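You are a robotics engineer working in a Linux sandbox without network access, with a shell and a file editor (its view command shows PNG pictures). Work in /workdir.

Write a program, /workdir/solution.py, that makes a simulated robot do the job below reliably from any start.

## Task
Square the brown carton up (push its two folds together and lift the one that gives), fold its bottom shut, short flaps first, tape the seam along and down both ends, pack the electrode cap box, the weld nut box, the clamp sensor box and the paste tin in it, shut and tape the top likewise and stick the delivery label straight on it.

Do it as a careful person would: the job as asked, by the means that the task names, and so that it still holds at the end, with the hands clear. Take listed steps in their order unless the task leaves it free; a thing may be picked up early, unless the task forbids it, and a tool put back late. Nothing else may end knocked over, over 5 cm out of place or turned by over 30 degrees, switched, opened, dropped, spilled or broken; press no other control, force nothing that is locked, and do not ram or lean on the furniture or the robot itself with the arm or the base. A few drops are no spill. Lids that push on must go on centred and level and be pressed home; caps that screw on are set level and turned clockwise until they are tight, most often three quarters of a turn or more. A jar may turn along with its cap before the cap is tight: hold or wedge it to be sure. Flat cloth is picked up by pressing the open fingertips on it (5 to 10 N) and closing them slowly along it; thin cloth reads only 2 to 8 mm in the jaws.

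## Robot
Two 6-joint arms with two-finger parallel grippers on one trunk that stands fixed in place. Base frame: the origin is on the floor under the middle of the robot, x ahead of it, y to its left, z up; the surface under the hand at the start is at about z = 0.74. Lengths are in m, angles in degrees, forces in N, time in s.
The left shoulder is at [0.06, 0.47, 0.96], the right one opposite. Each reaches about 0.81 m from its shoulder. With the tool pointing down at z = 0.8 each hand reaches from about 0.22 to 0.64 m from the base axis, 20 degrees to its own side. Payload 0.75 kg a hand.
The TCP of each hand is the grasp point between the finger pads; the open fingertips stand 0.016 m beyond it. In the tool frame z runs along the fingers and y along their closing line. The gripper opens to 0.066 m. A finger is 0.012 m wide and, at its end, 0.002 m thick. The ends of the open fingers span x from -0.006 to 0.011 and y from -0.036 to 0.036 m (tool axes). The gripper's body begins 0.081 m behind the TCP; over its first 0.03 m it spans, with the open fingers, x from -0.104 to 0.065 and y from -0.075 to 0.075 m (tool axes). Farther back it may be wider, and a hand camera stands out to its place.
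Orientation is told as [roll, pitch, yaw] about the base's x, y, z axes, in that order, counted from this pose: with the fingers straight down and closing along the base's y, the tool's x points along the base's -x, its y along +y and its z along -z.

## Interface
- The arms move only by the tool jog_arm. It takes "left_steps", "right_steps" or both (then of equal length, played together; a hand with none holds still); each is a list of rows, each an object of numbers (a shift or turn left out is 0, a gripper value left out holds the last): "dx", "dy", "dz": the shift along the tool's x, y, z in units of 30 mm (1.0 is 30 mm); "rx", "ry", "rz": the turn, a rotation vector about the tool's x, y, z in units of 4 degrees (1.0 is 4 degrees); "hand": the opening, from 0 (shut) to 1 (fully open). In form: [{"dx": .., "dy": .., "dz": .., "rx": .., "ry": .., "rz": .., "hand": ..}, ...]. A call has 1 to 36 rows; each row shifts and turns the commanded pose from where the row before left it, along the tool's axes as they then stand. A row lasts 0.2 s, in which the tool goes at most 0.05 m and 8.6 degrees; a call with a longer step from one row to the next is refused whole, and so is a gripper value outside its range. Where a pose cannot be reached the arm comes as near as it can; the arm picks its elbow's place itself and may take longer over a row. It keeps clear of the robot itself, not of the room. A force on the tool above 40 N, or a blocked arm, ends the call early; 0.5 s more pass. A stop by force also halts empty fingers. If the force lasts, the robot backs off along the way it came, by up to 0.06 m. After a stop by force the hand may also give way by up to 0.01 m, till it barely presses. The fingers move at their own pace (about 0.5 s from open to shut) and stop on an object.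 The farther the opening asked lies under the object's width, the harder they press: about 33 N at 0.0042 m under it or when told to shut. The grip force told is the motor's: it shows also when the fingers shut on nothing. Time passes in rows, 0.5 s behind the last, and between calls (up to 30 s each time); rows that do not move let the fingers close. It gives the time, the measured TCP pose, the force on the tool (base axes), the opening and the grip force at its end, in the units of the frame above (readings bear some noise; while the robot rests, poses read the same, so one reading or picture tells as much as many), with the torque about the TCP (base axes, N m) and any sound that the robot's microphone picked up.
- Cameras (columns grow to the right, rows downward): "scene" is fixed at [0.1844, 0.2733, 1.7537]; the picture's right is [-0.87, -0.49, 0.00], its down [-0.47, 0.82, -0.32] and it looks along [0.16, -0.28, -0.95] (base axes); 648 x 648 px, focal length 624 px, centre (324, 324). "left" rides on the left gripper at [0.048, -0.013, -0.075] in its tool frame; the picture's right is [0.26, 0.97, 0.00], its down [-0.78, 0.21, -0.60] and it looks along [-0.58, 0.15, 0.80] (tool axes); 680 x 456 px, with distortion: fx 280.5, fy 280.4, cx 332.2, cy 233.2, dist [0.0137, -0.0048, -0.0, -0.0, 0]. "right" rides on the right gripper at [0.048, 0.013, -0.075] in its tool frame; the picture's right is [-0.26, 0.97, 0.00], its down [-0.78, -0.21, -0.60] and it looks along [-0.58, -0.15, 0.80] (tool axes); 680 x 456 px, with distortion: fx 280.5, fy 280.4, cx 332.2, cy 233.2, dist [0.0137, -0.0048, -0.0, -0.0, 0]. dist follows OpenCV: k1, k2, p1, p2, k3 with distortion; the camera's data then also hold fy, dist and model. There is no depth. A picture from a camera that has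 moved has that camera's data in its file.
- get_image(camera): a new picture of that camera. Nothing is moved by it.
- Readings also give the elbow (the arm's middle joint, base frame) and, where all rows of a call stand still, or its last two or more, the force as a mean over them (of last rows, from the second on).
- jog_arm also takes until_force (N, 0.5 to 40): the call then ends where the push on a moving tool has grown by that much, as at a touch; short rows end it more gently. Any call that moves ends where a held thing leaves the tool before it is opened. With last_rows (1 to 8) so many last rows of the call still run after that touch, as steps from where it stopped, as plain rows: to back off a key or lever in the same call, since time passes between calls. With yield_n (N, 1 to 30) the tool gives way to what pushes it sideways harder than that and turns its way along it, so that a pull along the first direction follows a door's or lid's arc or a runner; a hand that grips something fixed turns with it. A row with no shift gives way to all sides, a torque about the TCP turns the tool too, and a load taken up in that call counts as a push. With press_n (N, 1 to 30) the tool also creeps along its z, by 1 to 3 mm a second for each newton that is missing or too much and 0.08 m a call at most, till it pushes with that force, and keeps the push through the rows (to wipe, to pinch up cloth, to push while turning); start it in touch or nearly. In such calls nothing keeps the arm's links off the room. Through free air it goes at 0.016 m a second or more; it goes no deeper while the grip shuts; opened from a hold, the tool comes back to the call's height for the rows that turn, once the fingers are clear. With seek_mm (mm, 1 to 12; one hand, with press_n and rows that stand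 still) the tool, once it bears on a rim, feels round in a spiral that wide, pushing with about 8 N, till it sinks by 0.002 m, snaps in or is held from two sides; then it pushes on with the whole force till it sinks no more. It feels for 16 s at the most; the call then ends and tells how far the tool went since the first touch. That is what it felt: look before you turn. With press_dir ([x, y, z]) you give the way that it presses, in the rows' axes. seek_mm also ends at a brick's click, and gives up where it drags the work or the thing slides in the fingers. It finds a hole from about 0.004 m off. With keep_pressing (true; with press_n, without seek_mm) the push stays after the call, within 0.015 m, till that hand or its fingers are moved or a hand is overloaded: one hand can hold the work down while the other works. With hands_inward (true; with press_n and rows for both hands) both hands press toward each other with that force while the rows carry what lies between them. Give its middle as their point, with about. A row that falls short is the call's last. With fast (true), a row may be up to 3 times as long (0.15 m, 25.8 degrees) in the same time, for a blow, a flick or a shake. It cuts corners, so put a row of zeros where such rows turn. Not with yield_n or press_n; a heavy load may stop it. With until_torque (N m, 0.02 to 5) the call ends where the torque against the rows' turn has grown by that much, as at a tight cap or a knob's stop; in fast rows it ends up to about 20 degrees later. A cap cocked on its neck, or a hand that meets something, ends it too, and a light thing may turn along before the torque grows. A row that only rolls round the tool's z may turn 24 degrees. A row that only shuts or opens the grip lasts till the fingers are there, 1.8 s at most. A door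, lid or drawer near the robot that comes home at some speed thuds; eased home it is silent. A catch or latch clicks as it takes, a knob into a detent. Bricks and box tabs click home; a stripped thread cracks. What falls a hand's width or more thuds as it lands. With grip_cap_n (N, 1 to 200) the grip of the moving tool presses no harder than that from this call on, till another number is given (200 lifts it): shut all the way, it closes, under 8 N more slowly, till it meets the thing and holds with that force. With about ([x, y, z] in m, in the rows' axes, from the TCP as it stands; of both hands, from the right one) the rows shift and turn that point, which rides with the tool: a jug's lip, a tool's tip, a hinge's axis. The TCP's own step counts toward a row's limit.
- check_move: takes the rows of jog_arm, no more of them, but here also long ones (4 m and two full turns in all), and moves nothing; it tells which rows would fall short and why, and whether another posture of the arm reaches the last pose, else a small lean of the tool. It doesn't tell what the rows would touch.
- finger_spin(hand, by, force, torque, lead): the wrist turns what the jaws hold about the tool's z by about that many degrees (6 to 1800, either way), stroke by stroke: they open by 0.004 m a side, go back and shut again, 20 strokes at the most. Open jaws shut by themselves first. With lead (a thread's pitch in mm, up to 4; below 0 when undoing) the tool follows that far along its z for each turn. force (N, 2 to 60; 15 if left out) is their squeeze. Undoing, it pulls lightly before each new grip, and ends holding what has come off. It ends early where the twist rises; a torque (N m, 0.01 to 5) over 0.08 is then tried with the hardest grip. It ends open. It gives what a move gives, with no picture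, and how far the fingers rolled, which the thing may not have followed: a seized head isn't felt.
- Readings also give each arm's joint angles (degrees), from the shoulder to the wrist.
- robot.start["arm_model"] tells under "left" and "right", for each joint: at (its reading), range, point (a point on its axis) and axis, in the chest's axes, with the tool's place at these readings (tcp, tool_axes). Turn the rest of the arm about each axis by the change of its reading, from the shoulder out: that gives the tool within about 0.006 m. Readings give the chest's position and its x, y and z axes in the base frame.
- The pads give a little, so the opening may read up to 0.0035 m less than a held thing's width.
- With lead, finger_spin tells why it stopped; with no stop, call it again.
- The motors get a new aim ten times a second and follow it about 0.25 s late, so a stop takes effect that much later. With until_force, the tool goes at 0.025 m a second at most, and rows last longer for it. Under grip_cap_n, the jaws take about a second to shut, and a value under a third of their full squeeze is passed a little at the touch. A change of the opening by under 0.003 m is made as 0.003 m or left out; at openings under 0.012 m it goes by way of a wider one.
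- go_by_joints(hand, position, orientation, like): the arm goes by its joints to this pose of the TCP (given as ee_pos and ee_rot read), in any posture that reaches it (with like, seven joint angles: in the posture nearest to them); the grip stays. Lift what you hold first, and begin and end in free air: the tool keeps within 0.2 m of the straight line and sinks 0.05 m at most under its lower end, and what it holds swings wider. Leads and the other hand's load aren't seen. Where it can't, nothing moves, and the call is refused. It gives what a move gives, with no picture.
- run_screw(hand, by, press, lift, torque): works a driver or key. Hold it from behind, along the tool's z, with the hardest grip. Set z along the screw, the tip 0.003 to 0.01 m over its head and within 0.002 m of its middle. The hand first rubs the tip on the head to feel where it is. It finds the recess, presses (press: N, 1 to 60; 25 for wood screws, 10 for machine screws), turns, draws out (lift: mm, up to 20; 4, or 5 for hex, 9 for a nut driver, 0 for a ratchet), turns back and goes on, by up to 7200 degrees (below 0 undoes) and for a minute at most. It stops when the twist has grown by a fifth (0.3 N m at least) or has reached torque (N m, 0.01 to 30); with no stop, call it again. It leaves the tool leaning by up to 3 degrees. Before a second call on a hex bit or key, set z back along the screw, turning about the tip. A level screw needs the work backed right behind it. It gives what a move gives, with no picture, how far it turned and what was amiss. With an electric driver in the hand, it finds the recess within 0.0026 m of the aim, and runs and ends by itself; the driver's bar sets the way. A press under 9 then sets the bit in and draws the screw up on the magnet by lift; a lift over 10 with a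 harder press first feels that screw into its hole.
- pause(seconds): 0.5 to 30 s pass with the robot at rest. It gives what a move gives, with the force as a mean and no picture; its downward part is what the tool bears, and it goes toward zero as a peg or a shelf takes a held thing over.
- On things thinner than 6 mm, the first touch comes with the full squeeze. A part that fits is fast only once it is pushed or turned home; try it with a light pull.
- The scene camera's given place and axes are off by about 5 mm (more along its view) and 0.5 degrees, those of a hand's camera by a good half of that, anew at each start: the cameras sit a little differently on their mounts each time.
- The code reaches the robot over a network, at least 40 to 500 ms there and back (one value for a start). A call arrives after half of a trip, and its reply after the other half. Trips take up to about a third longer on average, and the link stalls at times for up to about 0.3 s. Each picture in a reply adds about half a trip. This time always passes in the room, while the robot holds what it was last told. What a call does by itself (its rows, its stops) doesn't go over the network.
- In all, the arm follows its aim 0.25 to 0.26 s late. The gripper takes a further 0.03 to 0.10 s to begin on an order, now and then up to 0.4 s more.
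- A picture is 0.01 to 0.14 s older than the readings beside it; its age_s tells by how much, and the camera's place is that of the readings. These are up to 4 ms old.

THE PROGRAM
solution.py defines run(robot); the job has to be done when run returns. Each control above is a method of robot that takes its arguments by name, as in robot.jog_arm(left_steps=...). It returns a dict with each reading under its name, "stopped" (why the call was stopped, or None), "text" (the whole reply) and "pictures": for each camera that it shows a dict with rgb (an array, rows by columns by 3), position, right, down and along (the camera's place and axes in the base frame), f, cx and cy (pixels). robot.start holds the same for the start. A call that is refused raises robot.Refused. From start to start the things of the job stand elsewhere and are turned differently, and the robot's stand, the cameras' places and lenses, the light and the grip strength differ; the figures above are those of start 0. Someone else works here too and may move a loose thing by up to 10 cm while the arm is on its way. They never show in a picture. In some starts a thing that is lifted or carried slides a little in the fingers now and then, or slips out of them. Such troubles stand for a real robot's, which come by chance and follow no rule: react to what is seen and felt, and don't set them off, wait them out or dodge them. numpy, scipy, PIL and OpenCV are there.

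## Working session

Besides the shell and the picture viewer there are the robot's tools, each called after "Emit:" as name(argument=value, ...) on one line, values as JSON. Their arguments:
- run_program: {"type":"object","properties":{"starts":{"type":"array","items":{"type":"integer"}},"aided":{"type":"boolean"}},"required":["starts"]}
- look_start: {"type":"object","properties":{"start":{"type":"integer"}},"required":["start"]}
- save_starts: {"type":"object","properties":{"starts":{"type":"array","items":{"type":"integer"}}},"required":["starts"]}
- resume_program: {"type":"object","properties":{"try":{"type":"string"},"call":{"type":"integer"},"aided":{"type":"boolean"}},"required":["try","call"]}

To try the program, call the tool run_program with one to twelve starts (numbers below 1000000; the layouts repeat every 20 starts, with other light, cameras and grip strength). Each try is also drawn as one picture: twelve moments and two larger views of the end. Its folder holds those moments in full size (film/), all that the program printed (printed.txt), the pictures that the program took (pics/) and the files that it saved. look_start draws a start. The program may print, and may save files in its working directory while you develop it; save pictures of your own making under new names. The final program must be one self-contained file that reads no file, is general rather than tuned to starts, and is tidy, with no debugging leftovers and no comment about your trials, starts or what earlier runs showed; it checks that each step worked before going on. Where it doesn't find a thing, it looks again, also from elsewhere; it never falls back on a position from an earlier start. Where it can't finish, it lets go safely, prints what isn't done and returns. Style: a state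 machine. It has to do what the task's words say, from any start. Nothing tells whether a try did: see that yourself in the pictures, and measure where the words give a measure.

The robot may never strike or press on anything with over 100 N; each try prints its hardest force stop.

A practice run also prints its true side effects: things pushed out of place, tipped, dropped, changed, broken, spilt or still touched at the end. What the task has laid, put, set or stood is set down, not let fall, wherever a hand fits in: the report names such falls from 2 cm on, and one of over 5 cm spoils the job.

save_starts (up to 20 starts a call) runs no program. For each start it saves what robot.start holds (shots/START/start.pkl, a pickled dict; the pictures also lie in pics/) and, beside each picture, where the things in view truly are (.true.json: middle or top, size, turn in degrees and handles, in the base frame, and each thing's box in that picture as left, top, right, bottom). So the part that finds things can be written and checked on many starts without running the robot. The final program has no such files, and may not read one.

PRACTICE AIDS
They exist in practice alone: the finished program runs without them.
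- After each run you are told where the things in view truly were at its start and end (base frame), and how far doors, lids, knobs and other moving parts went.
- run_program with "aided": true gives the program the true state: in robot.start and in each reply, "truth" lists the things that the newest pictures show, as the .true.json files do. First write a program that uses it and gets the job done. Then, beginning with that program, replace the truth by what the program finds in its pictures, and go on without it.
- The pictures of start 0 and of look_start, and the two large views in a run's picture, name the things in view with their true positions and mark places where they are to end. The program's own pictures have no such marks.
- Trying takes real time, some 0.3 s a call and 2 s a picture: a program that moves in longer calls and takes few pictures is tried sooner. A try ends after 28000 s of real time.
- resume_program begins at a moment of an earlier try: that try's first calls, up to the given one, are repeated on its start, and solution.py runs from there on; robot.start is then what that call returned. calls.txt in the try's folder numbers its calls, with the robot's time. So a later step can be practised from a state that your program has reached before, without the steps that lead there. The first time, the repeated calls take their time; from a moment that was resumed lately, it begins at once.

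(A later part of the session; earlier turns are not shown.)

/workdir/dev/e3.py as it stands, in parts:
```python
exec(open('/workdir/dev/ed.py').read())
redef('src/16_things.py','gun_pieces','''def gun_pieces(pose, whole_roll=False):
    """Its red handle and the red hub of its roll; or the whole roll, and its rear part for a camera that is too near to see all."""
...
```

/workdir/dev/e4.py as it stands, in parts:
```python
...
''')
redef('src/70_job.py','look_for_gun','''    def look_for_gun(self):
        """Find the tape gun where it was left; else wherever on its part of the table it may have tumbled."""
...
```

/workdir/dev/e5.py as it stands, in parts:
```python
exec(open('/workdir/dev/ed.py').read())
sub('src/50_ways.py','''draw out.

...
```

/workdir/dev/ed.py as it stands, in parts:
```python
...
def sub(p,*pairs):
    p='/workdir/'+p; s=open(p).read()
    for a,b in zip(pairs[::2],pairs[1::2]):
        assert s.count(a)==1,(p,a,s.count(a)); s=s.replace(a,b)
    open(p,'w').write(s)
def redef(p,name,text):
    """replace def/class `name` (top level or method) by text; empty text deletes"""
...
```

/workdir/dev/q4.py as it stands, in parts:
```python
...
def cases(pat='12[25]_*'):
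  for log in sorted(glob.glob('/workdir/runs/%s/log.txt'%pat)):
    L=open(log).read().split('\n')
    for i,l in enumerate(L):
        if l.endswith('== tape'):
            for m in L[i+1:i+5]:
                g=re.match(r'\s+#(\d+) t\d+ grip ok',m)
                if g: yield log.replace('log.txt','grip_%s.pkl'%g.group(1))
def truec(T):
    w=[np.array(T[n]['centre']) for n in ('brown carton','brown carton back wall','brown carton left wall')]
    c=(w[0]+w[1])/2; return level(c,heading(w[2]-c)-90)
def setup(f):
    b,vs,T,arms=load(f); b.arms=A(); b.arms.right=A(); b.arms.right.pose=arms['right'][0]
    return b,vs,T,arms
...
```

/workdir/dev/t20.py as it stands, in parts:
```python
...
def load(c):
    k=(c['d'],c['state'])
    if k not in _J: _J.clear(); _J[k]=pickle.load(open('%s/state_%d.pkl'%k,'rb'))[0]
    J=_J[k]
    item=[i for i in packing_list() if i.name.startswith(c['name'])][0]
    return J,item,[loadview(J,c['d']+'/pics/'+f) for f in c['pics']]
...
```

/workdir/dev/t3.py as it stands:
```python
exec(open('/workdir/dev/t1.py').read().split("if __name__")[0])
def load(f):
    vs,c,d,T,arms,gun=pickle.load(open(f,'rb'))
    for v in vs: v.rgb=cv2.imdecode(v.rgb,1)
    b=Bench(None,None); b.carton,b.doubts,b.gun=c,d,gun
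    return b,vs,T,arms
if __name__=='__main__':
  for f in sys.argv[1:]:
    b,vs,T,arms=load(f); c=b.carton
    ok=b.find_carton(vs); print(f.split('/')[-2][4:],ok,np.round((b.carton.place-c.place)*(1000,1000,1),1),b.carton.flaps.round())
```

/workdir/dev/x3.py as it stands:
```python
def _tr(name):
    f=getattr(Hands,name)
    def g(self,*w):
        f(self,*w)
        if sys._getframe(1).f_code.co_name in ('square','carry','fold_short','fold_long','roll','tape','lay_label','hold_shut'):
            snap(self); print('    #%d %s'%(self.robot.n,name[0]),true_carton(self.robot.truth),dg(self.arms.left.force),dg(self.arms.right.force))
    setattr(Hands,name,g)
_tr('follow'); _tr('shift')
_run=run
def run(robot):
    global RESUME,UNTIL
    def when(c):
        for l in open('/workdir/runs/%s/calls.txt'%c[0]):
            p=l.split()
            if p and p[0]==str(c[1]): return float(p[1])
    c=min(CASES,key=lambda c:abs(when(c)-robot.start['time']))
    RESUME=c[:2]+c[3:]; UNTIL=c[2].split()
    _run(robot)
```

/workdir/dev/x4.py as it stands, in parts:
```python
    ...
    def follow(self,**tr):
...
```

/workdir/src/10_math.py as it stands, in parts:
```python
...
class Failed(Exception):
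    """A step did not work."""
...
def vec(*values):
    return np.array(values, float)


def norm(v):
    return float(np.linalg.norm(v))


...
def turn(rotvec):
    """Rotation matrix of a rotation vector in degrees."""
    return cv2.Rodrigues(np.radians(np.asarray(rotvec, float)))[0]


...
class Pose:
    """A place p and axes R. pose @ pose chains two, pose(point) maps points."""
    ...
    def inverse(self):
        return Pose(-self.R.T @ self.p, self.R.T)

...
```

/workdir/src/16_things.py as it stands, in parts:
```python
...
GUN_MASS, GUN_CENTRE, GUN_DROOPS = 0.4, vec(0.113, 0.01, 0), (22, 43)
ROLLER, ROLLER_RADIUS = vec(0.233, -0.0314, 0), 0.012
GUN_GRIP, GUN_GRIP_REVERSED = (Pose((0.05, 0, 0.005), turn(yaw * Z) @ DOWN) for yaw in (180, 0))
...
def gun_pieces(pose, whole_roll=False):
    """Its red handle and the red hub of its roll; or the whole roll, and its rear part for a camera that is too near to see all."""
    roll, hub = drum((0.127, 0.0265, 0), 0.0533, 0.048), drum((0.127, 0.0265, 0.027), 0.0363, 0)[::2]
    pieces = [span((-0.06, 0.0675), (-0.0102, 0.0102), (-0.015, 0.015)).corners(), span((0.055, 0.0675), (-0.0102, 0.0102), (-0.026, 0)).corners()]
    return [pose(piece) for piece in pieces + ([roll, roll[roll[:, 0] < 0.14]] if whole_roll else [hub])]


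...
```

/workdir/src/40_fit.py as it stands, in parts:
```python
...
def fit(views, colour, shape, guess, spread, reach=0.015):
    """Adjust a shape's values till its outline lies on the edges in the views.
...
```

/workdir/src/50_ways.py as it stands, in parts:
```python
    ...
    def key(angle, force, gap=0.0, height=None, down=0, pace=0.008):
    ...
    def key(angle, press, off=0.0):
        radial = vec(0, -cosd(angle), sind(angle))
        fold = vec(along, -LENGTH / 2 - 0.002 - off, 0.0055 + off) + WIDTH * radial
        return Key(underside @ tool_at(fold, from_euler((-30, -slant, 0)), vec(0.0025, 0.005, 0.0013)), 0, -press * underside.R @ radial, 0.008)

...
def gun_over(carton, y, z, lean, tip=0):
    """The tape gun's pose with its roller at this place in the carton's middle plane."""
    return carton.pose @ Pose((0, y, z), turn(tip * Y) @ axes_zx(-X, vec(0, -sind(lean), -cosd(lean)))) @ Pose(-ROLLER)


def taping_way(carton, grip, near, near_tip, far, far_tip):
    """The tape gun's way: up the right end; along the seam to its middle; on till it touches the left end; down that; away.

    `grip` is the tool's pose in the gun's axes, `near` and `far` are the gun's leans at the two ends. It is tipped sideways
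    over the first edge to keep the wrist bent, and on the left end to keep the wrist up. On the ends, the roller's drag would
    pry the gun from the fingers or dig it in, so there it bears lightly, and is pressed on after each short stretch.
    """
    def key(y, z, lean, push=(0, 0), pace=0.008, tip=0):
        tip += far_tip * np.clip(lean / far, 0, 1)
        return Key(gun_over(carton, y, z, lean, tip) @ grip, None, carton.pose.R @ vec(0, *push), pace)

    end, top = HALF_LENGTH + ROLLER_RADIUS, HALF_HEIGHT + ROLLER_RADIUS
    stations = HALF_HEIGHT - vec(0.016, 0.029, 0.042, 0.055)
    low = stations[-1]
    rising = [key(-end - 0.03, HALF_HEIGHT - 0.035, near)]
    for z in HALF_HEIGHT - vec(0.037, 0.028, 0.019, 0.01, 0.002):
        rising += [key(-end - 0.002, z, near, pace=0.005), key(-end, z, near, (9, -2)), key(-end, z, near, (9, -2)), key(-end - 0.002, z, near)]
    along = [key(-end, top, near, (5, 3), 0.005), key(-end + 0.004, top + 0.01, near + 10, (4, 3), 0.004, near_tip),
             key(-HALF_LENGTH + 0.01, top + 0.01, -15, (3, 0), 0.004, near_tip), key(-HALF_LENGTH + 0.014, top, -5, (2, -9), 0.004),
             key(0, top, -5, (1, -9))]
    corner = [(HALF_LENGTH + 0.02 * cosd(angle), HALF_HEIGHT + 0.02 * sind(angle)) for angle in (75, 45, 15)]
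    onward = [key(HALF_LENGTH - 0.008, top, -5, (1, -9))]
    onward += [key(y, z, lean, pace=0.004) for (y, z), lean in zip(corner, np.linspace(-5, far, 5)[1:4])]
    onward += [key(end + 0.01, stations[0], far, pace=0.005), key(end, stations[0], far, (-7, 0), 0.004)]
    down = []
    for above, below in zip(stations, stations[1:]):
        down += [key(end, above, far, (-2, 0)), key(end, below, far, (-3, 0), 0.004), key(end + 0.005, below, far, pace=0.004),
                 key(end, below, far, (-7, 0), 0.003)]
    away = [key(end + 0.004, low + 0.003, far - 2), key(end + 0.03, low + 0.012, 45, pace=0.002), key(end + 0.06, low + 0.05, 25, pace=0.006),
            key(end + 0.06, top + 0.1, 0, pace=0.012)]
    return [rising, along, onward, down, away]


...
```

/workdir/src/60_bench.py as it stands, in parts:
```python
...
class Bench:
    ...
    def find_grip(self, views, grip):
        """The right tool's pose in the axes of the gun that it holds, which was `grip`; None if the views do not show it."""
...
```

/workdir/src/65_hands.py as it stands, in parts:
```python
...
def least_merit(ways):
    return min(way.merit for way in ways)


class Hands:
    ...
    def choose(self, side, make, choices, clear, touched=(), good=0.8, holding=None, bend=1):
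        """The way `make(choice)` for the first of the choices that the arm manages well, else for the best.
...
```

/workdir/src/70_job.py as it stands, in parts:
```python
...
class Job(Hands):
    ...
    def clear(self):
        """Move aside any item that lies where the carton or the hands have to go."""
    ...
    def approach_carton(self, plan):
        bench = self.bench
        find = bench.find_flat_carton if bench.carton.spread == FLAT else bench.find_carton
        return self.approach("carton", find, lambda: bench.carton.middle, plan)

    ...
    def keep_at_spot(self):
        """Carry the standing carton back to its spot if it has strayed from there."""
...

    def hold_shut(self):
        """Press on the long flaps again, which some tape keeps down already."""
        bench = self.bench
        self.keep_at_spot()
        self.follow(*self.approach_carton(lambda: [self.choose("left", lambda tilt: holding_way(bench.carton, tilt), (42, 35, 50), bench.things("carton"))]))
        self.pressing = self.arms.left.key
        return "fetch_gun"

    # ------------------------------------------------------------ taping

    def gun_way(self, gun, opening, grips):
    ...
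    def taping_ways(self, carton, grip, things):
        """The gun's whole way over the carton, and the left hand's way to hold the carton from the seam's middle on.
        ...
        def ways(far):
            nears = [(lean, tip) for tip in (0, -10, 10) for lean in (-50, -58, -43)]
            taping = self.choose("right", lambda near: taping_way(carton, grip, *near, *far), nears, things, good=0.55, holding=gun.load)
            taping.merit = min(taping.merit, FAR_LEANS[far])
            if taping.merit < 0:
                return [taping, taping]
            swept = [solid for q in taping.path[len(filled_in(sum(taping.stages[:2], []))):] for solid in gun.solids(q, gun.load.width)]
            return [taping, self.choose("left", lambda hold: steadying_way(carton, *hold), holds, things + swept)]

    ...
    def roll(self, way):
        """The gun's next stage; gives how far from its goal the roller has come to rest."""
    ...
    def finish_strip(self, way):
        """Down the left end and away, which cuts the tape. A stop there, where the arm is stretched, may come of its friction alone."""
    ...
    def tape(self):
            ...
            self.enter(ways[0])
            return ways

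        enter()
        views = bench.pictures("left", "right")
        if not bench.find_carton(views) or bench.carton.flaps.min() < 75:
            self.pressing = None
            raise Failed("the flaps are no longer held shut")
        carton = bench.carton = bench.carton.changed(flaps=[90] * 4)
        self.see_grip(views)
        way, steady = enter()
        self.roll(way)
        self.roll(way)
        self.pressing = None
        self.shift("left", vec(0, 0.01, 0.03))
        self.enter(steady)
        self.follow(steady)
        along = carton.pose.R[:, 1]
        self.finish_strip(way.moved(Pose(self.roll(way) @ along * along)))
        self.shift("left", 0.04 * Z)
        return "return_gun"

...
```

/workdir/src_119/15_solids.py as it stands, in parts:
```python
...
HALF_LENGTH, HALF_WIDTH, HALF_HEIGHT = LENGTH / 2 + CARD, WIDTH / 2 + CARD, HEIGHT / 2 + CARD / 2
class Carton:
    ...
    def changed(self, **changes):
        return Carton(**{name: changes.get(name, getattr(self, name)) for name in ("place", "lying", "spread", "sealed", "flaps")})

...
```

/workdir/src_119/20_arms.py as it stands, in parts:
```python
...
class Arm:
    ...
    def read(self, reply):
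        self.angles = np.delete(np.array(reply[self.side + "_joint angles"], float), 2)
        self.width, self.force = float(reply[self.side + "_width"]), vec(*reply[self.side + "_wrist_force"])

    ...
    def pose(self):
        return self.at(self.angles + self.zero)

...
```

```bash
cd /workdir; cat > dev/q5.py <<'E'
exec(open('/workdir/dev/q4.py').read().rsplit("if __name__",1)[0])
E=[]
for f in cases('1[12][259]_*'):
    try: b,vs,T,arms=setup(f)
    except Exception as e: continue
    if 'start59/grip_' in f and f[-7:-4]>'560': continue
    g=b.find_grip(vs,GUN_GRIP); gun=arms['right'][0]@g.inverse()
    try: G=T['red tape gun']; tc=truec(T)
    except KeyError: continue
    h=tc.inverse()(np.array(G['handles'][0])); c=tc.inverse()(np.array(G['centre']))
    tr=h[0]+(c[0]-h[0])*0.233/0.093
    e=[tr-b.carton.pose.inverse()(gun(ROLLER))[0]]; sh=[]
    for sel in ([0],[1],[0,1]):
        def moved(v): return gun@Pose(v[:3],turn(v[3]*Y))
        v,s=fit([vs[i] for i in sel],'gun',lambda v:gun_pieces(moved(v),True),(0,0,0,0),(0.004,0.004,0.004,0.7),0.012)
        e.append(tr-b.carton.pose.inverse()(moved(v)(ROLLER))[0]); sh.append(s.round(2))
    E.append(e); print(f[14:-4].ljust(22),(1000*np.array(e)).round(1),*sh[:2])
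E=1000*np.array(E); print(E.mean(0),E.std(0),abs(E-E.mean(0)).max(0))
E
python dev/q5.py
```

```text
112_start12/grip_257   [-4.9 -5.8 -4.9 -5.8] [0.75] [0.33]
112_start12/grip_583   [-5.  -4.3  1.2 -4.3] [0.8] [0.43]
112_start14/grip_228   [-0.6 -1.5 -0.6 -1.5] [0.71] [0.38]
112_start14/grip_506   [-0.9 -1.6  1.9  0.4] [0.71] [0.42]
112_start19/grip_344   [-6.3 -7.  -4.4 -6.2] [0.57] [0.52]
112_start2/grip_194    [-3.  -2.  -2.9 -2.2] [0.57] [0.43]
112_start6/grip_244    [0.7 0.7 0.4 0.4] [0.32] [0.4]
112_start6/grip_578    [ 0.2 -0.4  2.9  0.5] [0.72] [0.49]
115_start31/grip_204   [3.2 2.4 3.9 4.4] [0.56] [0.41]
119_start22/grip_210   [-1.8 -3.2  0.6 -2.5] [0.75] [0.41]
119_start22/grip_529   [-1.9 -2.7  0.7 -2.7] [0.86] [0.42]
119_start23/grip_236   [1.5 1.8 1.5 1.7] [0.59] [0.2]
119_start23/grip_541   [2.4 1.8 2.4 1.8] [0.58] [0.21]
119_start25/grip_239   [-2.4 -4.1 -1.9 -4.1] [0.76] [0.41]
119_start25/grip_510   [-0.1 -2.  -0.1 -1.7] [0.75] [0.37]
119_start26/grip_238   [-0.2 -1.  -0.2 -1.1] [0.79] [0.27]
119_start26/grip_563   [-1.9 -1.  -1.9 -1. ] [0.8] [0.22]
119_start27/grip_226   [-5.3 -7.3 -5.8 -7.1] [0.69] [0.51]
119_start30/grip_215   [-0.4 -0.2  5.5  1.6] [0.69] [0.49]
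119_start30/grip_476   [-3.  -5.8 -1.4 -1.8] [0.6] [0.55]
119_start31/grip_205   [3.3 2.9 3.1 2.3] [0.58] [0.47]
119_start31/grip_482   [-2.7 -3.8 -3.3 -2.9] [0.59] [0.46]
119_start33/grip_267   [-2.1 -0.6 -2.3 -0.6] [0.5] [0.41]
119_start33/grip_557   [-5.4 -6.1 -5.4 -6.2] [0.62] [0.33]
119_start34/grip_208   [ 0.3 -0.3  1.8 -0.5] [0.77] [0.44]
119_start35/grip_198   [ 2.  -0.8  2.2  2.4] [0.64] [0.47]
119_start35/grip_464   [-3.4 -5.4 -3.2 -2.6] [0.65] [0.46]
122_start32/grip_239   [-6.1 -6.3 -6.1 -6.3] [0.62] [0.37]
125_start40/grip_192   [ 0.1 -2.2  0.1 -1.4] [0.59] [0.32]
125_start40/grip_447   [-3.9 -5.3 -1.3 -1.4] [0.55] [0.42]
125_start41/grip_174   [1.3 0.5 2.6 0.4] [0.47] [0.4]
125_start44/grip_211   [-6.7 -6.1 -6.7 -6. ] [0.68] [0.26]
125_start44/grip_459   [-2.5 -3.3 -2.5 -3.2] [0.75] [0.23]
125_start47/grip_196   [-0.1 -1.4  1.3 -0.8] [0.51] [0.45]
125_start47/grip_462   [-4.2 -5.5 -4.2 -4.8] [0.57] [0.36]
125_start48/grip_173   [-0.7  1.  -0.7  1.2] [0.64] [0.22]
125_start48/grip_434   [-5.7 -5.2 -5.7 -5.2] [0.8] [0.15]
125_start49/grip_189   [-0.5 -4.9  0.9  1.1] [0.41] [0.44]
125_start49/grip_432   [-2.6 -3.2 -1.  -3.2] [0.7] [0.44]
125_start52/grip_170   [-1.3 -3.1 -0.3 -0.8] [0.62] [0.43]
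125_start52/grip_423   [-2.4 -2.7 -0.1 -2.4] [0.79] [0.46]
125_start54/grip_186   [-3.1 -5.1 -2.4 -1.9] [0.7] [0.46]
125_start54/grip_444   [ 0.1 -1.2  0.1  0.2] [0.82] [0.4]
125_start56/grip_183   [-3.7 -3.7 -3.7 -3.7] [0.] [0.32]
125_start56/grip_438   [6.4 6.4 6.4 6.4] [0.24] [0.32]
125_start57/grip_193   [2.1 2.1 3.5 3.5] [0.] [0.47]
125_start57/grip_471   [-2.6 -1.4 -2.6 -2.2] [0.42] [0.4]
125_start58/grip_175   [ -8.7 -11.1  -3.4  -2.9] [0.66] [0.46]
125_start59/grip_206   [-2.3 -2.5 -2.3 -2.4] [0.54] [0.39]
125_start59/grip_545   [-6.6 -7.4 -6.8 -7. ] [0.76] [0.4]
[-1.8252 -2.5755 -0.9001 -1.6447] [2.9779 3.2009 3.1307 2.9833] [8.2286 8.9788 7.3034 8.0481]
```

```bash
cd /workdir; cat > /tmp/e.py <<'E'
exec(open('/workdir/dev/ed.py').read())
sub('src/50_ways.py','''    """The tape gun's way: up the right end; along the seam to its middle; on till it touches the left end; down that; away.
''','''    """The tape gun's way: onto the right end; up that onto the seam; along it to its middle; on to the left end; down that; away.
''','''    return carton.pose @ Pose((0, y, z), turn(tip * Y)''','''    return carton.pose @ Pose((ROLLER_LAG, y, z), turn(tip * Y)''',
'''    along = [key(-end, top, near, (5, 3), 0.005), key(-end + 0.004, top + 0.01, near + 10, (4, 3), 0.004, near_tip),
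             key(-HALF_LENGTH + 0.01, top + 0.01, -15, (3, 0), 0.004, near_tip), key(-HALF_LENGTH + 0.014, top, -5, (2, -9), 0.004),
             key(0, top, -5, (1, -9))]
''','''    rising += [key(-end, top, near, (5, 3), 0.005), key(-end + 0.004, top + 0.01, near + 10, (4, 3), 0.004, near_tip),
               key(-HALF_LENGTH + 0.01, top + 0.01, -15, (3, 0), 0.004, near_tip), key(-HALF_LENGTH + 0.014, top, -5, (2, -9), 0.004)]
    along = [rising[-1], key(0, top, -5, (1, -9))]
''','return [rising, along, onward, down, away]','return [rising[:4], rising[4:], along, onward, down, away]')
sub('src/16_things.py','ROLLER, ROLLER_RADIUS = vec(0.233, -0.0314, 0), 0.012','ROLLER, ROLLER_RADIUS, ROLLER_LAG = vec(0.233, -0.0314, 0), 0.012, 0.002')
redef('src/70_job.py','roll','''    def roll(self, way, onto=0 * Z, paying=True):
        """The gun's next stage. Gives the rest of its way, shifted onto the seam's line and along an axis `onto` what the roller has met."""
        gun, carton = self.arms.right, self.bench.carton
        self.arms.sounds.clear()
        self.follow(way)
        roller, goal = (carton.pose.inverse()(pose(gun.load.point)) for pose in (gun.pose, gun.goal))
        if norm(roller - goal) > 0.025:
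            raise Failed("the tape gun has caught on the carton")
        if paying and not self.arms.sounds["rip"]:
            raise Failed("no tape comes off the roll")
        shift = np.minimum(roller - goal, (0, np.inf, 0)) * onto + (ROLLER_LAG - roller[0]) * X
        return way.moved(Pose(carton.pose.R @ shift))
''')
sub('src/70_job.py','''        self.roll(way)
        self.roll(way)
        self.pressing = None''','''        way = self.roll(way, paying=False)
        way = self.roll(way, onto=Z)
        way = self.roll(way)
        self.pressing = None''','''        along = carton.pose.R[:, 1]
        self.finish_strip(way.moved(Pose(self.roll(way) @ along * along)))
''','''        self.finish_strip(self.roll(way, onto=Y))
''','        carton = bench.carton = bench.carton.changed(flaps=[90] * 4)\n','        bench.carton = bench.carton.changed(flaps=[90] * 4)\n',
'sum(taping.stages[:2], [])','sum(taping.stages[:3], [])')
E
python /tmp/e.py; sed -n 1,94p src/50_ways.py; cat dev/dr.sh; sed -n 1,60p dev/dry.py
```

```text
# ---------------------------------------------------------------- the hands' ways

SKIMMING, LAST_STRETCH = 0.0015, 0.015


def leaning(side, tilt, spin=0.0):
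    """Tool axes that point `tilt` degrees from straight down toward the other arm, closing along x till spun."""
    s = SIDES[side]
    return axes_zx((0, s * sind(tilt), -cosd(tilt)), vec(0, -s * cosd(tilt), -sind(tilt))) @ turn(spin * Z)


def opening_way(side, carton, goal, slant, along, lean=40, rise=0.006):
    """Come down to the table beside a fold of the lying carton; squeeze the folds; lift the right one; swing it up.

    A flat carton gives only to a push right at its creases, so the fingertips bear there, the right one `rise` over
    the table, and it is opened half way. Else the right finger bears with its flank, and the underside is dragged to `goal`.
    """
    tip = vec(0.0025 + 0.0085 * np.sign(slant), 0, 0.016)
    start, underside = carton.spread, carton.underside() @ Pose(0.003 * Y)

    def key(angle, force, gap=0.0, height=None, down=0, pace=0.008):
        frame = underside if carton.is_flat() else underside.toward(goal, np.interp(angle, (max(start, 37), max(start + 1, 75)), (0, 1)))
        upper = vec(along, -LENGTH / 2 - WIDTH * cosd(angle), CARD + WIDTH * sind(angle))
        lower = vec(along, LENGTH / 2, CARD)
        if side == "left":
            point, force = vec(along, LENGTH / 2 + 0.005 + 0.3 * gap, SKIMMING + np.interp(angle, (30, 40), (0, 0.003))), min(force, 14)
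            R = from_euler((np.interp(angle, (60, 90), (-lean, -42)), 0, np.interp(angle, (45, 80), (slant, 0))))
        elif carton.is_flat():
            point, R, down = upper - (0, 0.002 + gap, CARD + WIDTH * sind(start) - rise), from_euler((35, 0, -slant)), 0
        else:
            point, R, down = upper - (0, 0.004 + gap, 0.01), from_euler((10 - 0.15 * angle, -slant, 0)), 0
        point[2] = point[2] if height is None else height
        return Key(frame @ tool_at(point, R, tip), 0, frame.R @ (SIDES[side] * force * unit(lower - upper) - down * Z), pace)

    over = 0.07 + WIDTH * sind(start) * (side == "right")
    lowest = SKIMMING if side == "left" or carton.is_flat() else None
    arrive = [key(start, 0, 0.02, over), key(start, 0, 0.017, lowest and 0.012, pace=0.012), key(start, 0, 0.017, lowest, pace=0.003)]
    squeeze = [key(start, 0, 0.017, lowest and 0.009), key(start, 0, 0.012, down=3, pace=0.004), key(start, 0, down=3, pace=0.004),
               key(start, 10, down=3)] + [key(start, 16, down=3)] * 2 * carton.is_flat()
    forces = {6: 16, 9: 18, 12: 16, 16: 13, 22: 11, 30: 8, 37: 6, 45: 5, 55: 4, 65: 4, 75: 3, 83: 3, 90: 3}
    lift = [key(angle, force, down=3, pace=0.003 if angle < 15 else 0.006) for angle, force in forces.items() if start < angle <= 30]
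    swing = [key(angle, force) for angle, force in forces.items() if max(start, 30) < angle <= (45 if carton.is_flat() else 90)]
    leave = [key(30, 4), key(20, 0), key(20, 0, 0.03, 0.01 if side == "left" else None), key(20, 0, 0.03, over + 0.02)]
    return [arrive, squeeze, lift, swing] + [leave] * carton.is_flat()


def sliding_keys(squeeze, shift):
    """Take the flat carton between the fingertips as for a squeeze, slide it along the table and leave it."""
    moved = [Key(key.pose + shift, 0, key.push, 0.005) for key in squeeze[3::-1]]
    return squeeze[:4] + moved + [Key(moved[-1].pose + 0.06 * Z)]


def creasing_way(underside, slant, along, farthest=135):
    """The right hand bears on the lying carton's upper right fold; it rocks that past square, so that it stays square."""
    def key(angle, press, off=0.0):
        radial = vec(0, -cosd(angle), sind(angle))
        fold = vec(along, -LENGTH / 2 - 0.002 - off, 0.0055 + off) + WIDTH * radial
        return Key(underside @ tool_at(fold, from_euler((-30, -slant, 0)), vec(0.0025, 0.005, 0.0013)), 0, -press * underside.R @ radial, 0.008)

    return [[key(93, 0), key(96, 5)], [key(angle, 5) for angle in np.linspace(105, farthest, 4)],
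            [key(angle, 0) for angle in np.linspace(farthest, 88, 5)] + [key(88, 0, 0.03)]]


def carrying_way(side, start, end, contact, roll, spin, bearing):
    """Pinch the carton between its end walls, lift it, roll it about its length and set it down.

    `start` and `end` are the level poses of its middle, `contact` is where the hands bear, counted from
    there. The left hand is a pivot; the right one turns the carton with its two open fingers.
    """
    s = SIDES[side]

    def key(middle, rolled=0.0, force=14.0, gap=0.002, pace=0.012):
        point = turn(rolled * Y) @ contact - s * (LENGTH / 2 + CARD / 2 + gap) * Y
        if side == "left" or not roll:
            R, opening = turn(bearing * Z) @ leaning(side, 50, spin), 0
        else:
            R, opening = turn((spin + rolled) * Y) @ leaning(side, 90 - 12 * cosd(spin + rolled)), 0.055
        return Key(middle @ tool_at(point, R), opening, s * force * middle.R[:, 1], pace)

    height = 0.95 if roll else start.p[2] + 0.025
    lifted, above = (Pose((*pose.p[:2], height), pose.R) for pose in (start, end))
    turning = lifted.toward(above, 0.5) if not roll else Pose((max(end.p[0], 0.36), *above.p[1:]), start.toward(end, 0.5).R)
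    keys = [key(start, force=0, gap=0.025), key(start, force=0, pace=0.006), key(start), key(start), key(lifted)]
    keys += [key(turning, rolled) for rolled in np.linspace(0, roll, 1 + abs(roll) // 30)]
    return [keys + [key(above, roll), key(end + 0.012 * Z, roll), key(end + -0.001 * Z, roll, pace=0.005),
                    key(end, roll, 0), key(end, roll, 0, 0.025, 0.006)]]


def short_flap_way(side, carton, bearing):
    """Fold a short flap in with one finger, rolling the hand so that the other brings the front flap over it; draw out.

    The finger starts high on the flap, because a harder push on both ends would buckle the open tube.
LIM=${LIM:-0.4} /workdir/dev/two.sh dry.py "$@" | grep -v -E 'slack|slant' | sed -E 's/ (pack|clear): >[a-z]+( >[a-z]+)*//g; s/ r0.4table@8.9//g; s/ rows[0-9]+//; s/, /,/g' | cut -c1-170
exec(open('/workdir/dev/off.py').read())
import traceback
class FR:
    class Refused(Exception): pass
    start={}; jog_arm=go_by_joints=None
def fake(s):
    def note(self,r):
        for n in SIDES:
            a=self[n]
            if not hasattr(a,'q'): a.q=PARK.copy(); a.width=0.066; a.force=0*Z; a.angles=a.q; a.reading=forward(n,a.q); continue
            a.angles=a.q; a.reading=forward(n,a.q)
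            if a.opening is not None:
                a.width=a.opening
                if a.opening==0:
                    p=a.goal.p; b=J.bench
                    for it in b.items:
                        if it.pose and norm(it.pose.p-p)<0.03: a.width=it.size[1]
                    if b.gun and norm(b.gun(GUN_GRIP.p)-p)<0.02 : a.width=0.02
                    elif J.state=='fold_long': a.width=0.004
                    elif J.state.endswith('label'): a.width=0.0005
                    if a.load.thing: a.width=a.load.width
    Arms.note=note
    def jog(self,**k): J.rows+=max(len(v) for v in k.values() if isinstance(v,list)); self.note(None); self.sounds['rip']+=1
    def anchor(self,side,q): a=self[side]; a.sent=forward(side,a.command_for(q)); a.adrift=False; self.note(None); J.log[-1]+='!'*int(LIM>1); return True
    Arms.jog=jog; Arms.anchor=anchor; Arms.wait=lambda *a:0
    global J
    J=Job(FR()); J.rows=0; b=J.bench; J.log=[]
    place,gun,label,items,fx=pickle.load(open('/workdir/dev/lay%d.pkl'%s,'rb'))
    b.carton=Carton(place,lying=True,spread=FLAT); b.gun=Pose(*gun); b.label=Pose(*label); b.feeder=[FEEDER.moved(b.label)]
    for it,p in zip(b.items,items): it.pose=Pose(*p)
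    b.fixtures=[Solid(Pose(p,R),z) for p,R,z in fx]
    b.pictures=lambda *a:[]; b.edges=pickle.load(open('/workdir/dev/edges.pkl','rb'))[s]
    for n in dir(b):
        if n.startswith('find_'): setattr(b,n,lambda *a:True)
    def fc(v): b.expect(b.carton); return True
    b.untaped=lambda v:[]; b.find_carton=fc; b.find_grip=b.find_label_grip=b.find_stuck_label=lambda v,g:g
    J.feel_table=lambda w:w
    en=J.enter
    def enter(*ways):
        J.log[-1]+=' '+'/'.join(explain(J,w) for w in ways if w.merit<LIM) if min(w.merit for w in ways)<LIM else ''
        en(*ways)
    J.enter=enter
    pk=J.park
    def park(side):
        if sys._getframe(1).f_code.co_name in('aim','move','with_room'): J.log[-1]+=' PARK'+side[0]+sys._getframe(1).f_code.co_name[0]
        pk(side)
    J.park=park
    mi=J.move_item
    def move_item(it,**a): J.log[-1]+=' >'+it.name[:2]; mi(it,**a)
    J.move_item=move_item
    tg=J.take_gun
    def take_gun():
        if J.state=='clear': J.log[-1]+=' >gun'
        tg()
    J.take_gun=take_gun
    return J
def explain(J,w):
    if w.path is None: return w.side[0]+'X'
    a=J.arms[w.side]; P=np.array(w.path); cf=[comfort(q) for q in P]; i=int(np.argmin(cf)); o='%s%.1f'%(w.side[0],w.merit)
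    if cf[i]<w.merit+0.11: return o+'q%s@%d/%d'%(str(P[i].round().astype(int).tolist()).replace(' ',''),i,len(P))
```

```bash
cd /workdir; cat > /tmp/e.py <<'E'
exec(open('/workdir/dev/ed.py').read())
sub('src/50_ways.py','def key(middle, rolled=0.0, force=14.0, gap=0.002, pace=0.012):','def key(middle, rolled=0.0, force=14.0, gap=0.002, pace=0.012 if roll else 0.005):')
redef('src/70_job.py','hold_shut','''    def hold_shut(self):
        """Press on the long flaps again, which some tape keeps down already."""
        bench = self.bench
        things = bench.things("carton")
        if least_merit(self.taping_ways(bench.carton, GUN_GRIP, things)) < 0.1:
            self.keep_at_spot()
        self.follow(*self.approach_carton(lambda: [self.choose("left", partial(holding_way, bench.carton), (42, 35, 50), things)]))
        self.pressing = self.arms.left.key
        return "fetch_gun"
''')
E
python /tmp/e.py; dev/b.sh None "" 1 "CASES=[('125_start58',171,'turn_over fold_short hold_shut recover')]" x3.py; timeout 300 dev/dr.sh 3 18 | tail
```

```text
3 [375,-195,13] [390,-195,19] 20s square: l0.2carton@17/24 square: l0.2table@3/21 tape: r0.3plat@58/71 r0.3plat@58/71
18 [375,-195,13] [390,-195,19] 15s tape: r0.3plat@58/71 r0.3plat@58/71
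```

Emit:
resume_program(try="125_start58", call=171, aided=true)

```text
start 58: the program ran to its end; ended at 541 s after 40 calls; force stops 0; side effects: none; picture: runs/128_start58/film.png
truly, at the start (base frame, m): brown carton middle [0.352, -0.162, 0.742], turned -76.0 degrees; electrode cap box middle [0.294, 0.062, 0.754], turned 75.0 degrees; brown carton inside top [0.308, -0.173, 0.828], turned -76.0 degrees; weld nut box middle [0.509, 0.236, 0.759], turned 89.0 degrees; clamp sensor box middle [0.399, 0.203, 0.757], turned -66.0 degrees; paste tin middle [0.295, 0.308, 0.758], turned 145.0 degrees; delivery label middle [0.513, 0.118, 0.815], turned -96.0 degrees; brown carton left wall middle [0.343, -0.128, 0.749], turned to 2.0 degrees (shut 90.0, open 0.0); brown carton left top flap middle [0.43, -0.106, 0.749], turned to 0.0 degrees (shut 90.0, open 0.0); brown carton front top flap middle [0.442, -0.139, 0.742], turned to 0.0 degrees (shut 90.0, open 0.0); brown carton left bottom flap middle [0.256, -0.151, 0.749], turned to 0.0 degrees (shut 90.0, open 0.0); brown carton front bottom flap middle [0.261, -0.186, 0.742], turned to 0.0 degrees (shut 90.0, open 0.0); brown carton back wall middle [0.394, -0.327, 0.752], turned to 178.0 degrees (shut 90.0, open 0.0); brown carton back top flap middle [0.485, -0.303, 0.752], turned to 0.0 degrees (shut 90.0, open 0.0); brown carton back bottom flap middle [0.303, -0.35, 0.752], turned to 0.0 degrees (shut 90.0, open 0.0); label feeder middle [0.539, 0.115, 0.777], turned -96.0 degrees
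truly, at the end (base frame, m): brown carton middle [0.291, -0.226, 0.876], turned -74.0 degrees; electrode cap box middle [0.284, 0.201, 0.754], turned -1.0 degrees; brown carton inside top [0.374, -0.202, 0.921], turned -74.0 degrees; weld nut box middle [0.509, 0.236, 0.759], turned 89.0 degrees; clamp sensor box middle [0.399, 0.203, 0.757], turned -66.0 degrees; paste tin middle [0.295, 0.308, 0.758], turned 145.0 degrees; delivery label middle [0.513, 0.118, 0.815], turned -96.0 degrees; brown carton left wall middle [0.342, -0.088, 0.876], turned to 87.9 degrees (shut 90.0, open 0.0); brown carton right wall middle [0.409, -0.322, 0.876], turned to 87.9 degrees (shut 90.0, open 0.0); brown carton left bottom flap middle [0.352, -0.13, 0.923], turned to 89.9 degrees (shut 90.0, open 0.0); brown carton right bottom flap middle [0.398, -0.28, 0.923], turned to 89.9 degrees (shut 90.0, open 0.0); brown carton left top flap middle [0.341, -0.088, 0.787], turned to -0.0 degrees (shut 90.0, open 0.0); brown carton right top flap middle [0.409, -0.322, 0.787], turned to 0.0 degrees (shut 90.0, open 0.0); brown carton back bottom flap middle [0.418, -0.196, 0.927], turned to 90.2 degrees (shut 90.0, open 0.0); brown carton front bottom flap middle [0.332, -0.214, 0.927], turned to 90.2 degrees (shut 90.0, open 0.0); brown carton back wall middle [0.459, -0.184, 0.876], turned to 92.1 degrees (shut 90.0, open 0.0)
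truly, parts that move: brown carton left wall turns from 90 (shut) to 0 (open) degrees: 2 at the start, 2 to 87.9 on the way, 87.9 at the end; brown carton left top flap turns from 90 (shut) to 0 (open) degrees: 0 at the start, 0 to 0 on the way, -0 at the end; brown carton front top flap turns from 90 (shut) to 0 (open) degrees: 0 at the start, -3.3 to 0 on the way, -0.9 at the end; brown carton left bottom flap turns from 90 (shut) to 0 (open) degrees: 0 at the start, 0 to 90 on the way, 89.9 at the end; brown carton front bottom flap turns from 90 (shut) to 0 (open) degrees: 0 at the start, 0 to 90.3 on the way, 90.2 at the end; brown carton back wall turns from 90 (shut) to 0 (open) degrees: 178 at the start, 92.1 to 178 on the way, 92.1 at the end; brown carton back top flap turns from 90 (shut) to 0 (open) degrees: 0 at the start, 0 to 1.9 on the way, 1.9 at the end; brown carton back bottom flap turns from 90 (shut) to 0 (open) degrees: 0 at the start, 0 to 90.3 on the way, 90.2 at the end
```

```bash
cd /workdir; cut -c1-300 runs/128_start58/log.txt | sed 's/^ *//'
```

```text
#171 t0 cpu0 pic0 == tape
#171 enter r 0.9 (-50,0)
#175 t440 carton ok (367,-198,16.2) sp84 [93,90,97,90] | (372,-204,15.5) z876 sp87.8 b[90,0,90,90] t[-3,0,0,0]
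#175 t440 grip ok [1,0,-3] [1.9 1.5 0.7]
#175 enter r 0.9 (-50,0)
NOTE #177 t446 heard: rip
#178 f (374,-204,15.9) z876 sp87.9 b[90,0,90,90] t[-3,0,0,0] [-3,5,24] [9,-12,-13]
NOTE #179 t455 heard: rip, rip, rip
NOTE #180 t460 heard: rip, rip
#181 f (374,-203,15.8) z876 sp87.9 b[90,0,90,90] t[-3,0,0,0] [-2,4,23] [-5,-6,6]
NOTE #182 t464 heard: rip, rip, rip
#183 f (374,-203,15.8) z876 sp87.9 b[90,0,90,90] t[-3,0,0,0] [-2,4,24] [-2,-8,6]
#185 s (374,-203,15.8) z876 sp87.9 b[90,0,90,90] t[-3,0,0,0] [6,-12,-4] [-2,-6,6]
#185 enter l 1.0 (0.066,-30,74)
NOTE #186 t471 heard: rip
#188 f (374,-203,15.5) z876 sp87.9 b[90,0,90,90] t[-3,0,0,0] [-11,13,19] [-1,-4,7]
NOTE #189 t482 heard: rip, rip, rip
#190 f (374,-203,15.5) z876 sp87.9 b[90,0,90,90] [-5,6,19] [1,24,-10]
NOTE #191 t489 heard: rip
NOTE #192 t497 heard: snap
#194 s (375,-205,15.8) z876 sp87.9 b[90,0,90,90] [1,-1,-6] [2,14,-2]
#194 t499 cpu1 pic10 == return_gun
#194 enter r 1.0 (P[50,0,5][0,0,180],0)
#201 t528 cpu1 pic10 == check_tape
#206 t534 carton ok (373,-204,16.7) sp87 [97,91,96,90] | (375,-205,15.8) z876 sp87.9 b[90,90,90,90]
{'seam': [[0.65, 0.47, 0.03], [0.65, 0.44, 0.02], [0.64, 0.46, 0.07], [0.65, 0.52, 0.21], [0.65, 0.56, 0.23], [0.65, 0.58, 0.26], [0.65, 0.59, 0.32], [0.65, 0.59, 0.33]], 'left end': [[0.41, 0.43, 0], [0.4, 0.4, 0]], 'right end': [[0, 0, 0.33], [0, 0, 0.29]]}
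#211 t539 cpu1 pic16 == turn_over
end #211 t539 cpu1
```

```bash
cd /workdir; ls; ls src; wc -l src/*; cat dev/b.sh; cat dev/harness.py
```

```text
__pycache__
dev
old
pics
runs
shots
solution.py
src
src_119
start0
v
10_math.py
15_solids.py
16_things.py
20_arms.py
30_views.py
40_fit.py
50_ways.py
60_bench.py
65_hands.py
70_job.py
   137 src/10_math.py
   160 src/15_solids.py
    88 src/16_things.py
   453 src/20_arms.py
   146 src/30_views.py
   229 src/40_fit.py
   260 src/50_ways.py
   226 src/60_bench.py
   160 src/65_hands.py
   825 src/70_job.py
  2684 total
#!/bin/bash
# b.sh "RESUME" "UNTIL" RECOVER ["python line"] [extra.py] : development build
cd /workdir; { cat src/*.py dev/harness.py; [ -n "$5" ] && cat dev/$5; echo "RESUME=${1:-None}"; echo "UNTIL='$2'.split()"; echo "RECOVER=${3:-0}"; echo "$4"; } > solution.py; python3 -m py_compile solution.py


# ======== development harness
import sys
TRACE={}; OUT=sys.stdout
import pickle, sys, types, traceback, time, glob, os
np.set_printoptions(precision=3, suppress=True, linewidth=200)
def mm(v): return str(np.round(np.asarray(v)*1000).astype(int).tolist()).replace(' ','')
def dg(v): return str(np.round(np.asarray(v)).astype(int).tolist()).replace(' ','')
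def pl(p): return '(%d,%d,%.1f)'%(round(p[0]*1000),round(p[1]*1000),p[2])
class Proxy:
    def __init__(s, robot): s.r=robot; s.n=0; s.t=0; s.Refused=robot.Refused; s.start=robot.start; s.truth={}; s.last=None; s.pics=0
    def __getattr__(s, name):
        f=getattr(s.r,name)
        def call(**k):
            s.n+=1
            r=f(**k); s.last=r if 'left_wrist_force' in r else s.last; s.t=r.get('time',s.t)
            if name=='get_image': s.pics+=1
            for t in r.get('truth') or []: s.truth[t['name']]=t
            if r.get('stopped'): print('   STOP #%d t%d'%(s.n,s.t),r['stopped'],'F',dg(r['left_wrist_force']),dg(r['right_wrist_force']))
            for l in r['text'].split('\n'):
                if 'heard' in l or 'short' in l or 'left the' in l or 'slid' in l: print('   NOTE #%d t%d'%(s.n,s.t),l[:200])
            return r
        return call
def true_carton(T):
    try:
        w=[np.array(T[n]['centre']) for n in ('brown carton','brown carton back wall','brown carton left wall')]
    except KeyError: return '?'
    c=(w[0]+w[1])/2; d=w[2]-c
    s='%s z%d'%(pl([c[0],c[1],heading(d)-90]),c[2]*1000)
    s+=' sp%s'%T['brown carton left wall'].get('now')
    for e in ('bottom','top'):
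        a=[T.get('brown carton %s %s flap'%(n,e),{}).get('now') or 0 for n in WALLS]
        if max(np.abs(a))>2: s+=' %s%s'%(e[0],dg(a))
    return s.replace(', ',',')
def hook(J,P):
    b=J.bench
    def wrapf(name,show):
        f=getattr(Bench,name)
        def g(self,*a):
            if name in ('find_carton','find_grip','find_gun') and len(a[0])<5:
                vs=[copy.copy(v) for v in a[0]]
                for v in vs: v.maps={}; v.rgb=cv2.imencode('.png',v.rgb)[1]
                pickle.dump((vs,self.carton,self.doubts,dict(P.truth),{n:(self.arms[n].pose,self.arms[n].solids()) for n in SIDES},self.gun),open('%s_%d.pkl'%(name[5:],P.n),'wb'))
            r=f(self,*a)
            try: print('   #%d t%d %s %s %s'%(P.n,P.t,name[5:],'ok' if r else 'NO',show(r,*a)))
            except Exception as e: print('   log',name,repr(e))
            return r
        setattr(Bench,name,g)
    def tr(n):
        t=P.truth.get(n)
        return '' if not t else '| %s %s'%(mm(t['centre']),t.get('yaw'))
    def sc(r,*a):
        c=b.carton; return '%s sp%.0f %s'%(pl(c.place),c.spread,dg(c.flaps))+(' | '+true_carton(P.truth) if P.truth else '')
    wrapf('find_carton',sc); wrapf('find_flat_carton',sc)
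    wrapf('find_item',lambda r,it,v:'%s %s h%d %s'%(it.name[:5],pl(place_of(it.pose)),it.size[2]*1000,tr(it.name)))
    wrapf('find_gun',lambda r,*v:'%s %s %s'%(pl(place_of(b.gun)),b.gun_rest,[P.truth.get('red tape gun',{}).get(k) for k in ('handles','yaw','tilt')]))
    wrapf('find_tumbled_gun',lambda r,*v:'%s %s %s'%(pl(place_of(b.gun)),b.gun_rest,[P.truth.get('red tape gun',{}).get(k) for k in ('handles','yaw','tilt')]))
    wrapf('find_label',lambda r,v:'%s %s'%(pl(place_of(b.label)),tr('delivery label')))
    wrapf('find_grip',lambda r,v,g:'%s %s'%(mm((g.inverse()@r).p),rotvec((g.inverse()@r).R).round(1)))
    en=Hands.enter
    def enter(self,*ways):
        print('   #%d enter'%P.n,*['%s %.1f %s'%(w.side[0],w.merit,short(w.choice)) for w in ways]); en(self,*ways)
    Hands.enter=enter
def trace(J,P,every=1,cams=('scene',)):
    fo=Arms.follow
    def follow(self,**tr):
        n=len(next(iter(tr.values())))
        for i in range(0,n,every):
            fo(self,**{s:k[i:i+every] for s,k in tr.items()}); snap(J,*cams)
            print('     #%d k%d'%(P.n,min(i+every,n)-1),*['%s%s e%s F%s w%.1f'%(s[0],mm(self[s].pose.p),mm(self[s].pose.p-self[s].goal.p),dg(P.last[s+'_wrist_force']),self[s].width*1000) for s in tr],true_carton(P.truth))
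    Arms.follow=follow
    return lambda: setattr(Arms,'follow',fo)
def short(c):
    if isinstance(c,Pose): return 'P'+mm(c.p)+dg(to_euler(c.R))
    if isinstance(c,(tuple,list)): return '('+','.join(map(short,c))+')'
    return '%.3g'%c if isinstance(c,(float,int,np.number)) else str(c)
def register():
    m=types.ModuleType('sol'); m.__dict__.update(globals()); sys.modules['sol']=m
    for v in list(globals().values()):
        if isinstance(v,type) and v.__module__==Pose.__module__ and v is not Pose: v.__module__='sol'
    Pose.__module__='sol'
def save(J,P,state):
    J.robot=J.arms.robot=J.bench.robot=None
    pickle.dump((J,P.n,state),open('state_%d.pkl'%P.n,'wb'))
    J.robot=J.arms.robot=J.bench.robot=P
def snap(J,*cams):
    for c in cams or ('scene',): J.bench.robot.get_image(camera=c)
def run(robot):
    sys.stdout=open('log.txt','w',buffering=1)
    register(); P=Proxy(robot); state='survey'
    if RESUME:
        J,P.n,state=pickle.load(open('/workdir/runs/%s/state_%d.pkl'%RESUME[:2],'rb'))
        J.robot=J.arms.robot=J.bench.robot=P; J.arms.note(robot.start)
        for k,v in Job(P).__dict__.items(): J.__dict__.setdefault(k,v)
        J.arms.__dict__.setdefault('sounds',Counter())
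        for k,v in Bench(None,None).__dict__.items(): J.bench.__dict__.setdefault(k,v)
        for it in J.bench.items: it.__dict__.setdefault('upset',False)
        for s in SIDES:
            if J.arms[s].load.thing is None: J.arms[s].load=NOTHING
        J.failures.clear()
        if len(RESUME)>2: state=RESUME[2]
    else: J=Job(P); J.robot=P
    hook(J,P); step=Job.step; t0=time.process_time()
    def stepped(self,state):
        print('#%d t%d cpu%d pic%d == %s'%(P.n,P.t,time.process_time()-t0,P.pics,state)); save(self,P,state)
        if state in UNTIL and (not RESUME or P.n>RESUME[1]): raise SystemExit
        undo=trace(self,P,*TRACE[state]) if state in TRACE else lambda:0
        try:
            r=step(self,state); undo(); return r
        except (Failed,robot.Refused) as e:
            print('   FAILED #%d'%P.n,e,[f.name for f in traceback.extract_tb(e.__traceback__)][2:])
            if not RECOVER: snap(self,'scene','left','right'); print(true_carton(P.truth)); raise SystemExit
            raise
    Job.step=stepped
    try: J.run(state)
    except SystemExit: pass
    except Exception: traceback.print_exc(file=sys.stdout)
    print('end #%d t%d cpu%d'%(P.n,P.t,time.process_time()-t0)); sys.stdout=OUT
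```

```bash
cd /workdir; dev/b.sh None "" 1 ""; tail -5 solution.py
```

```text
    print('end #%d t%d cpu%d'%(P.n,P.t,time.process_time()-t0)); sys.stdout=OUT
RESUME=None
UNTIL=''.split()
RECOVER=1
```

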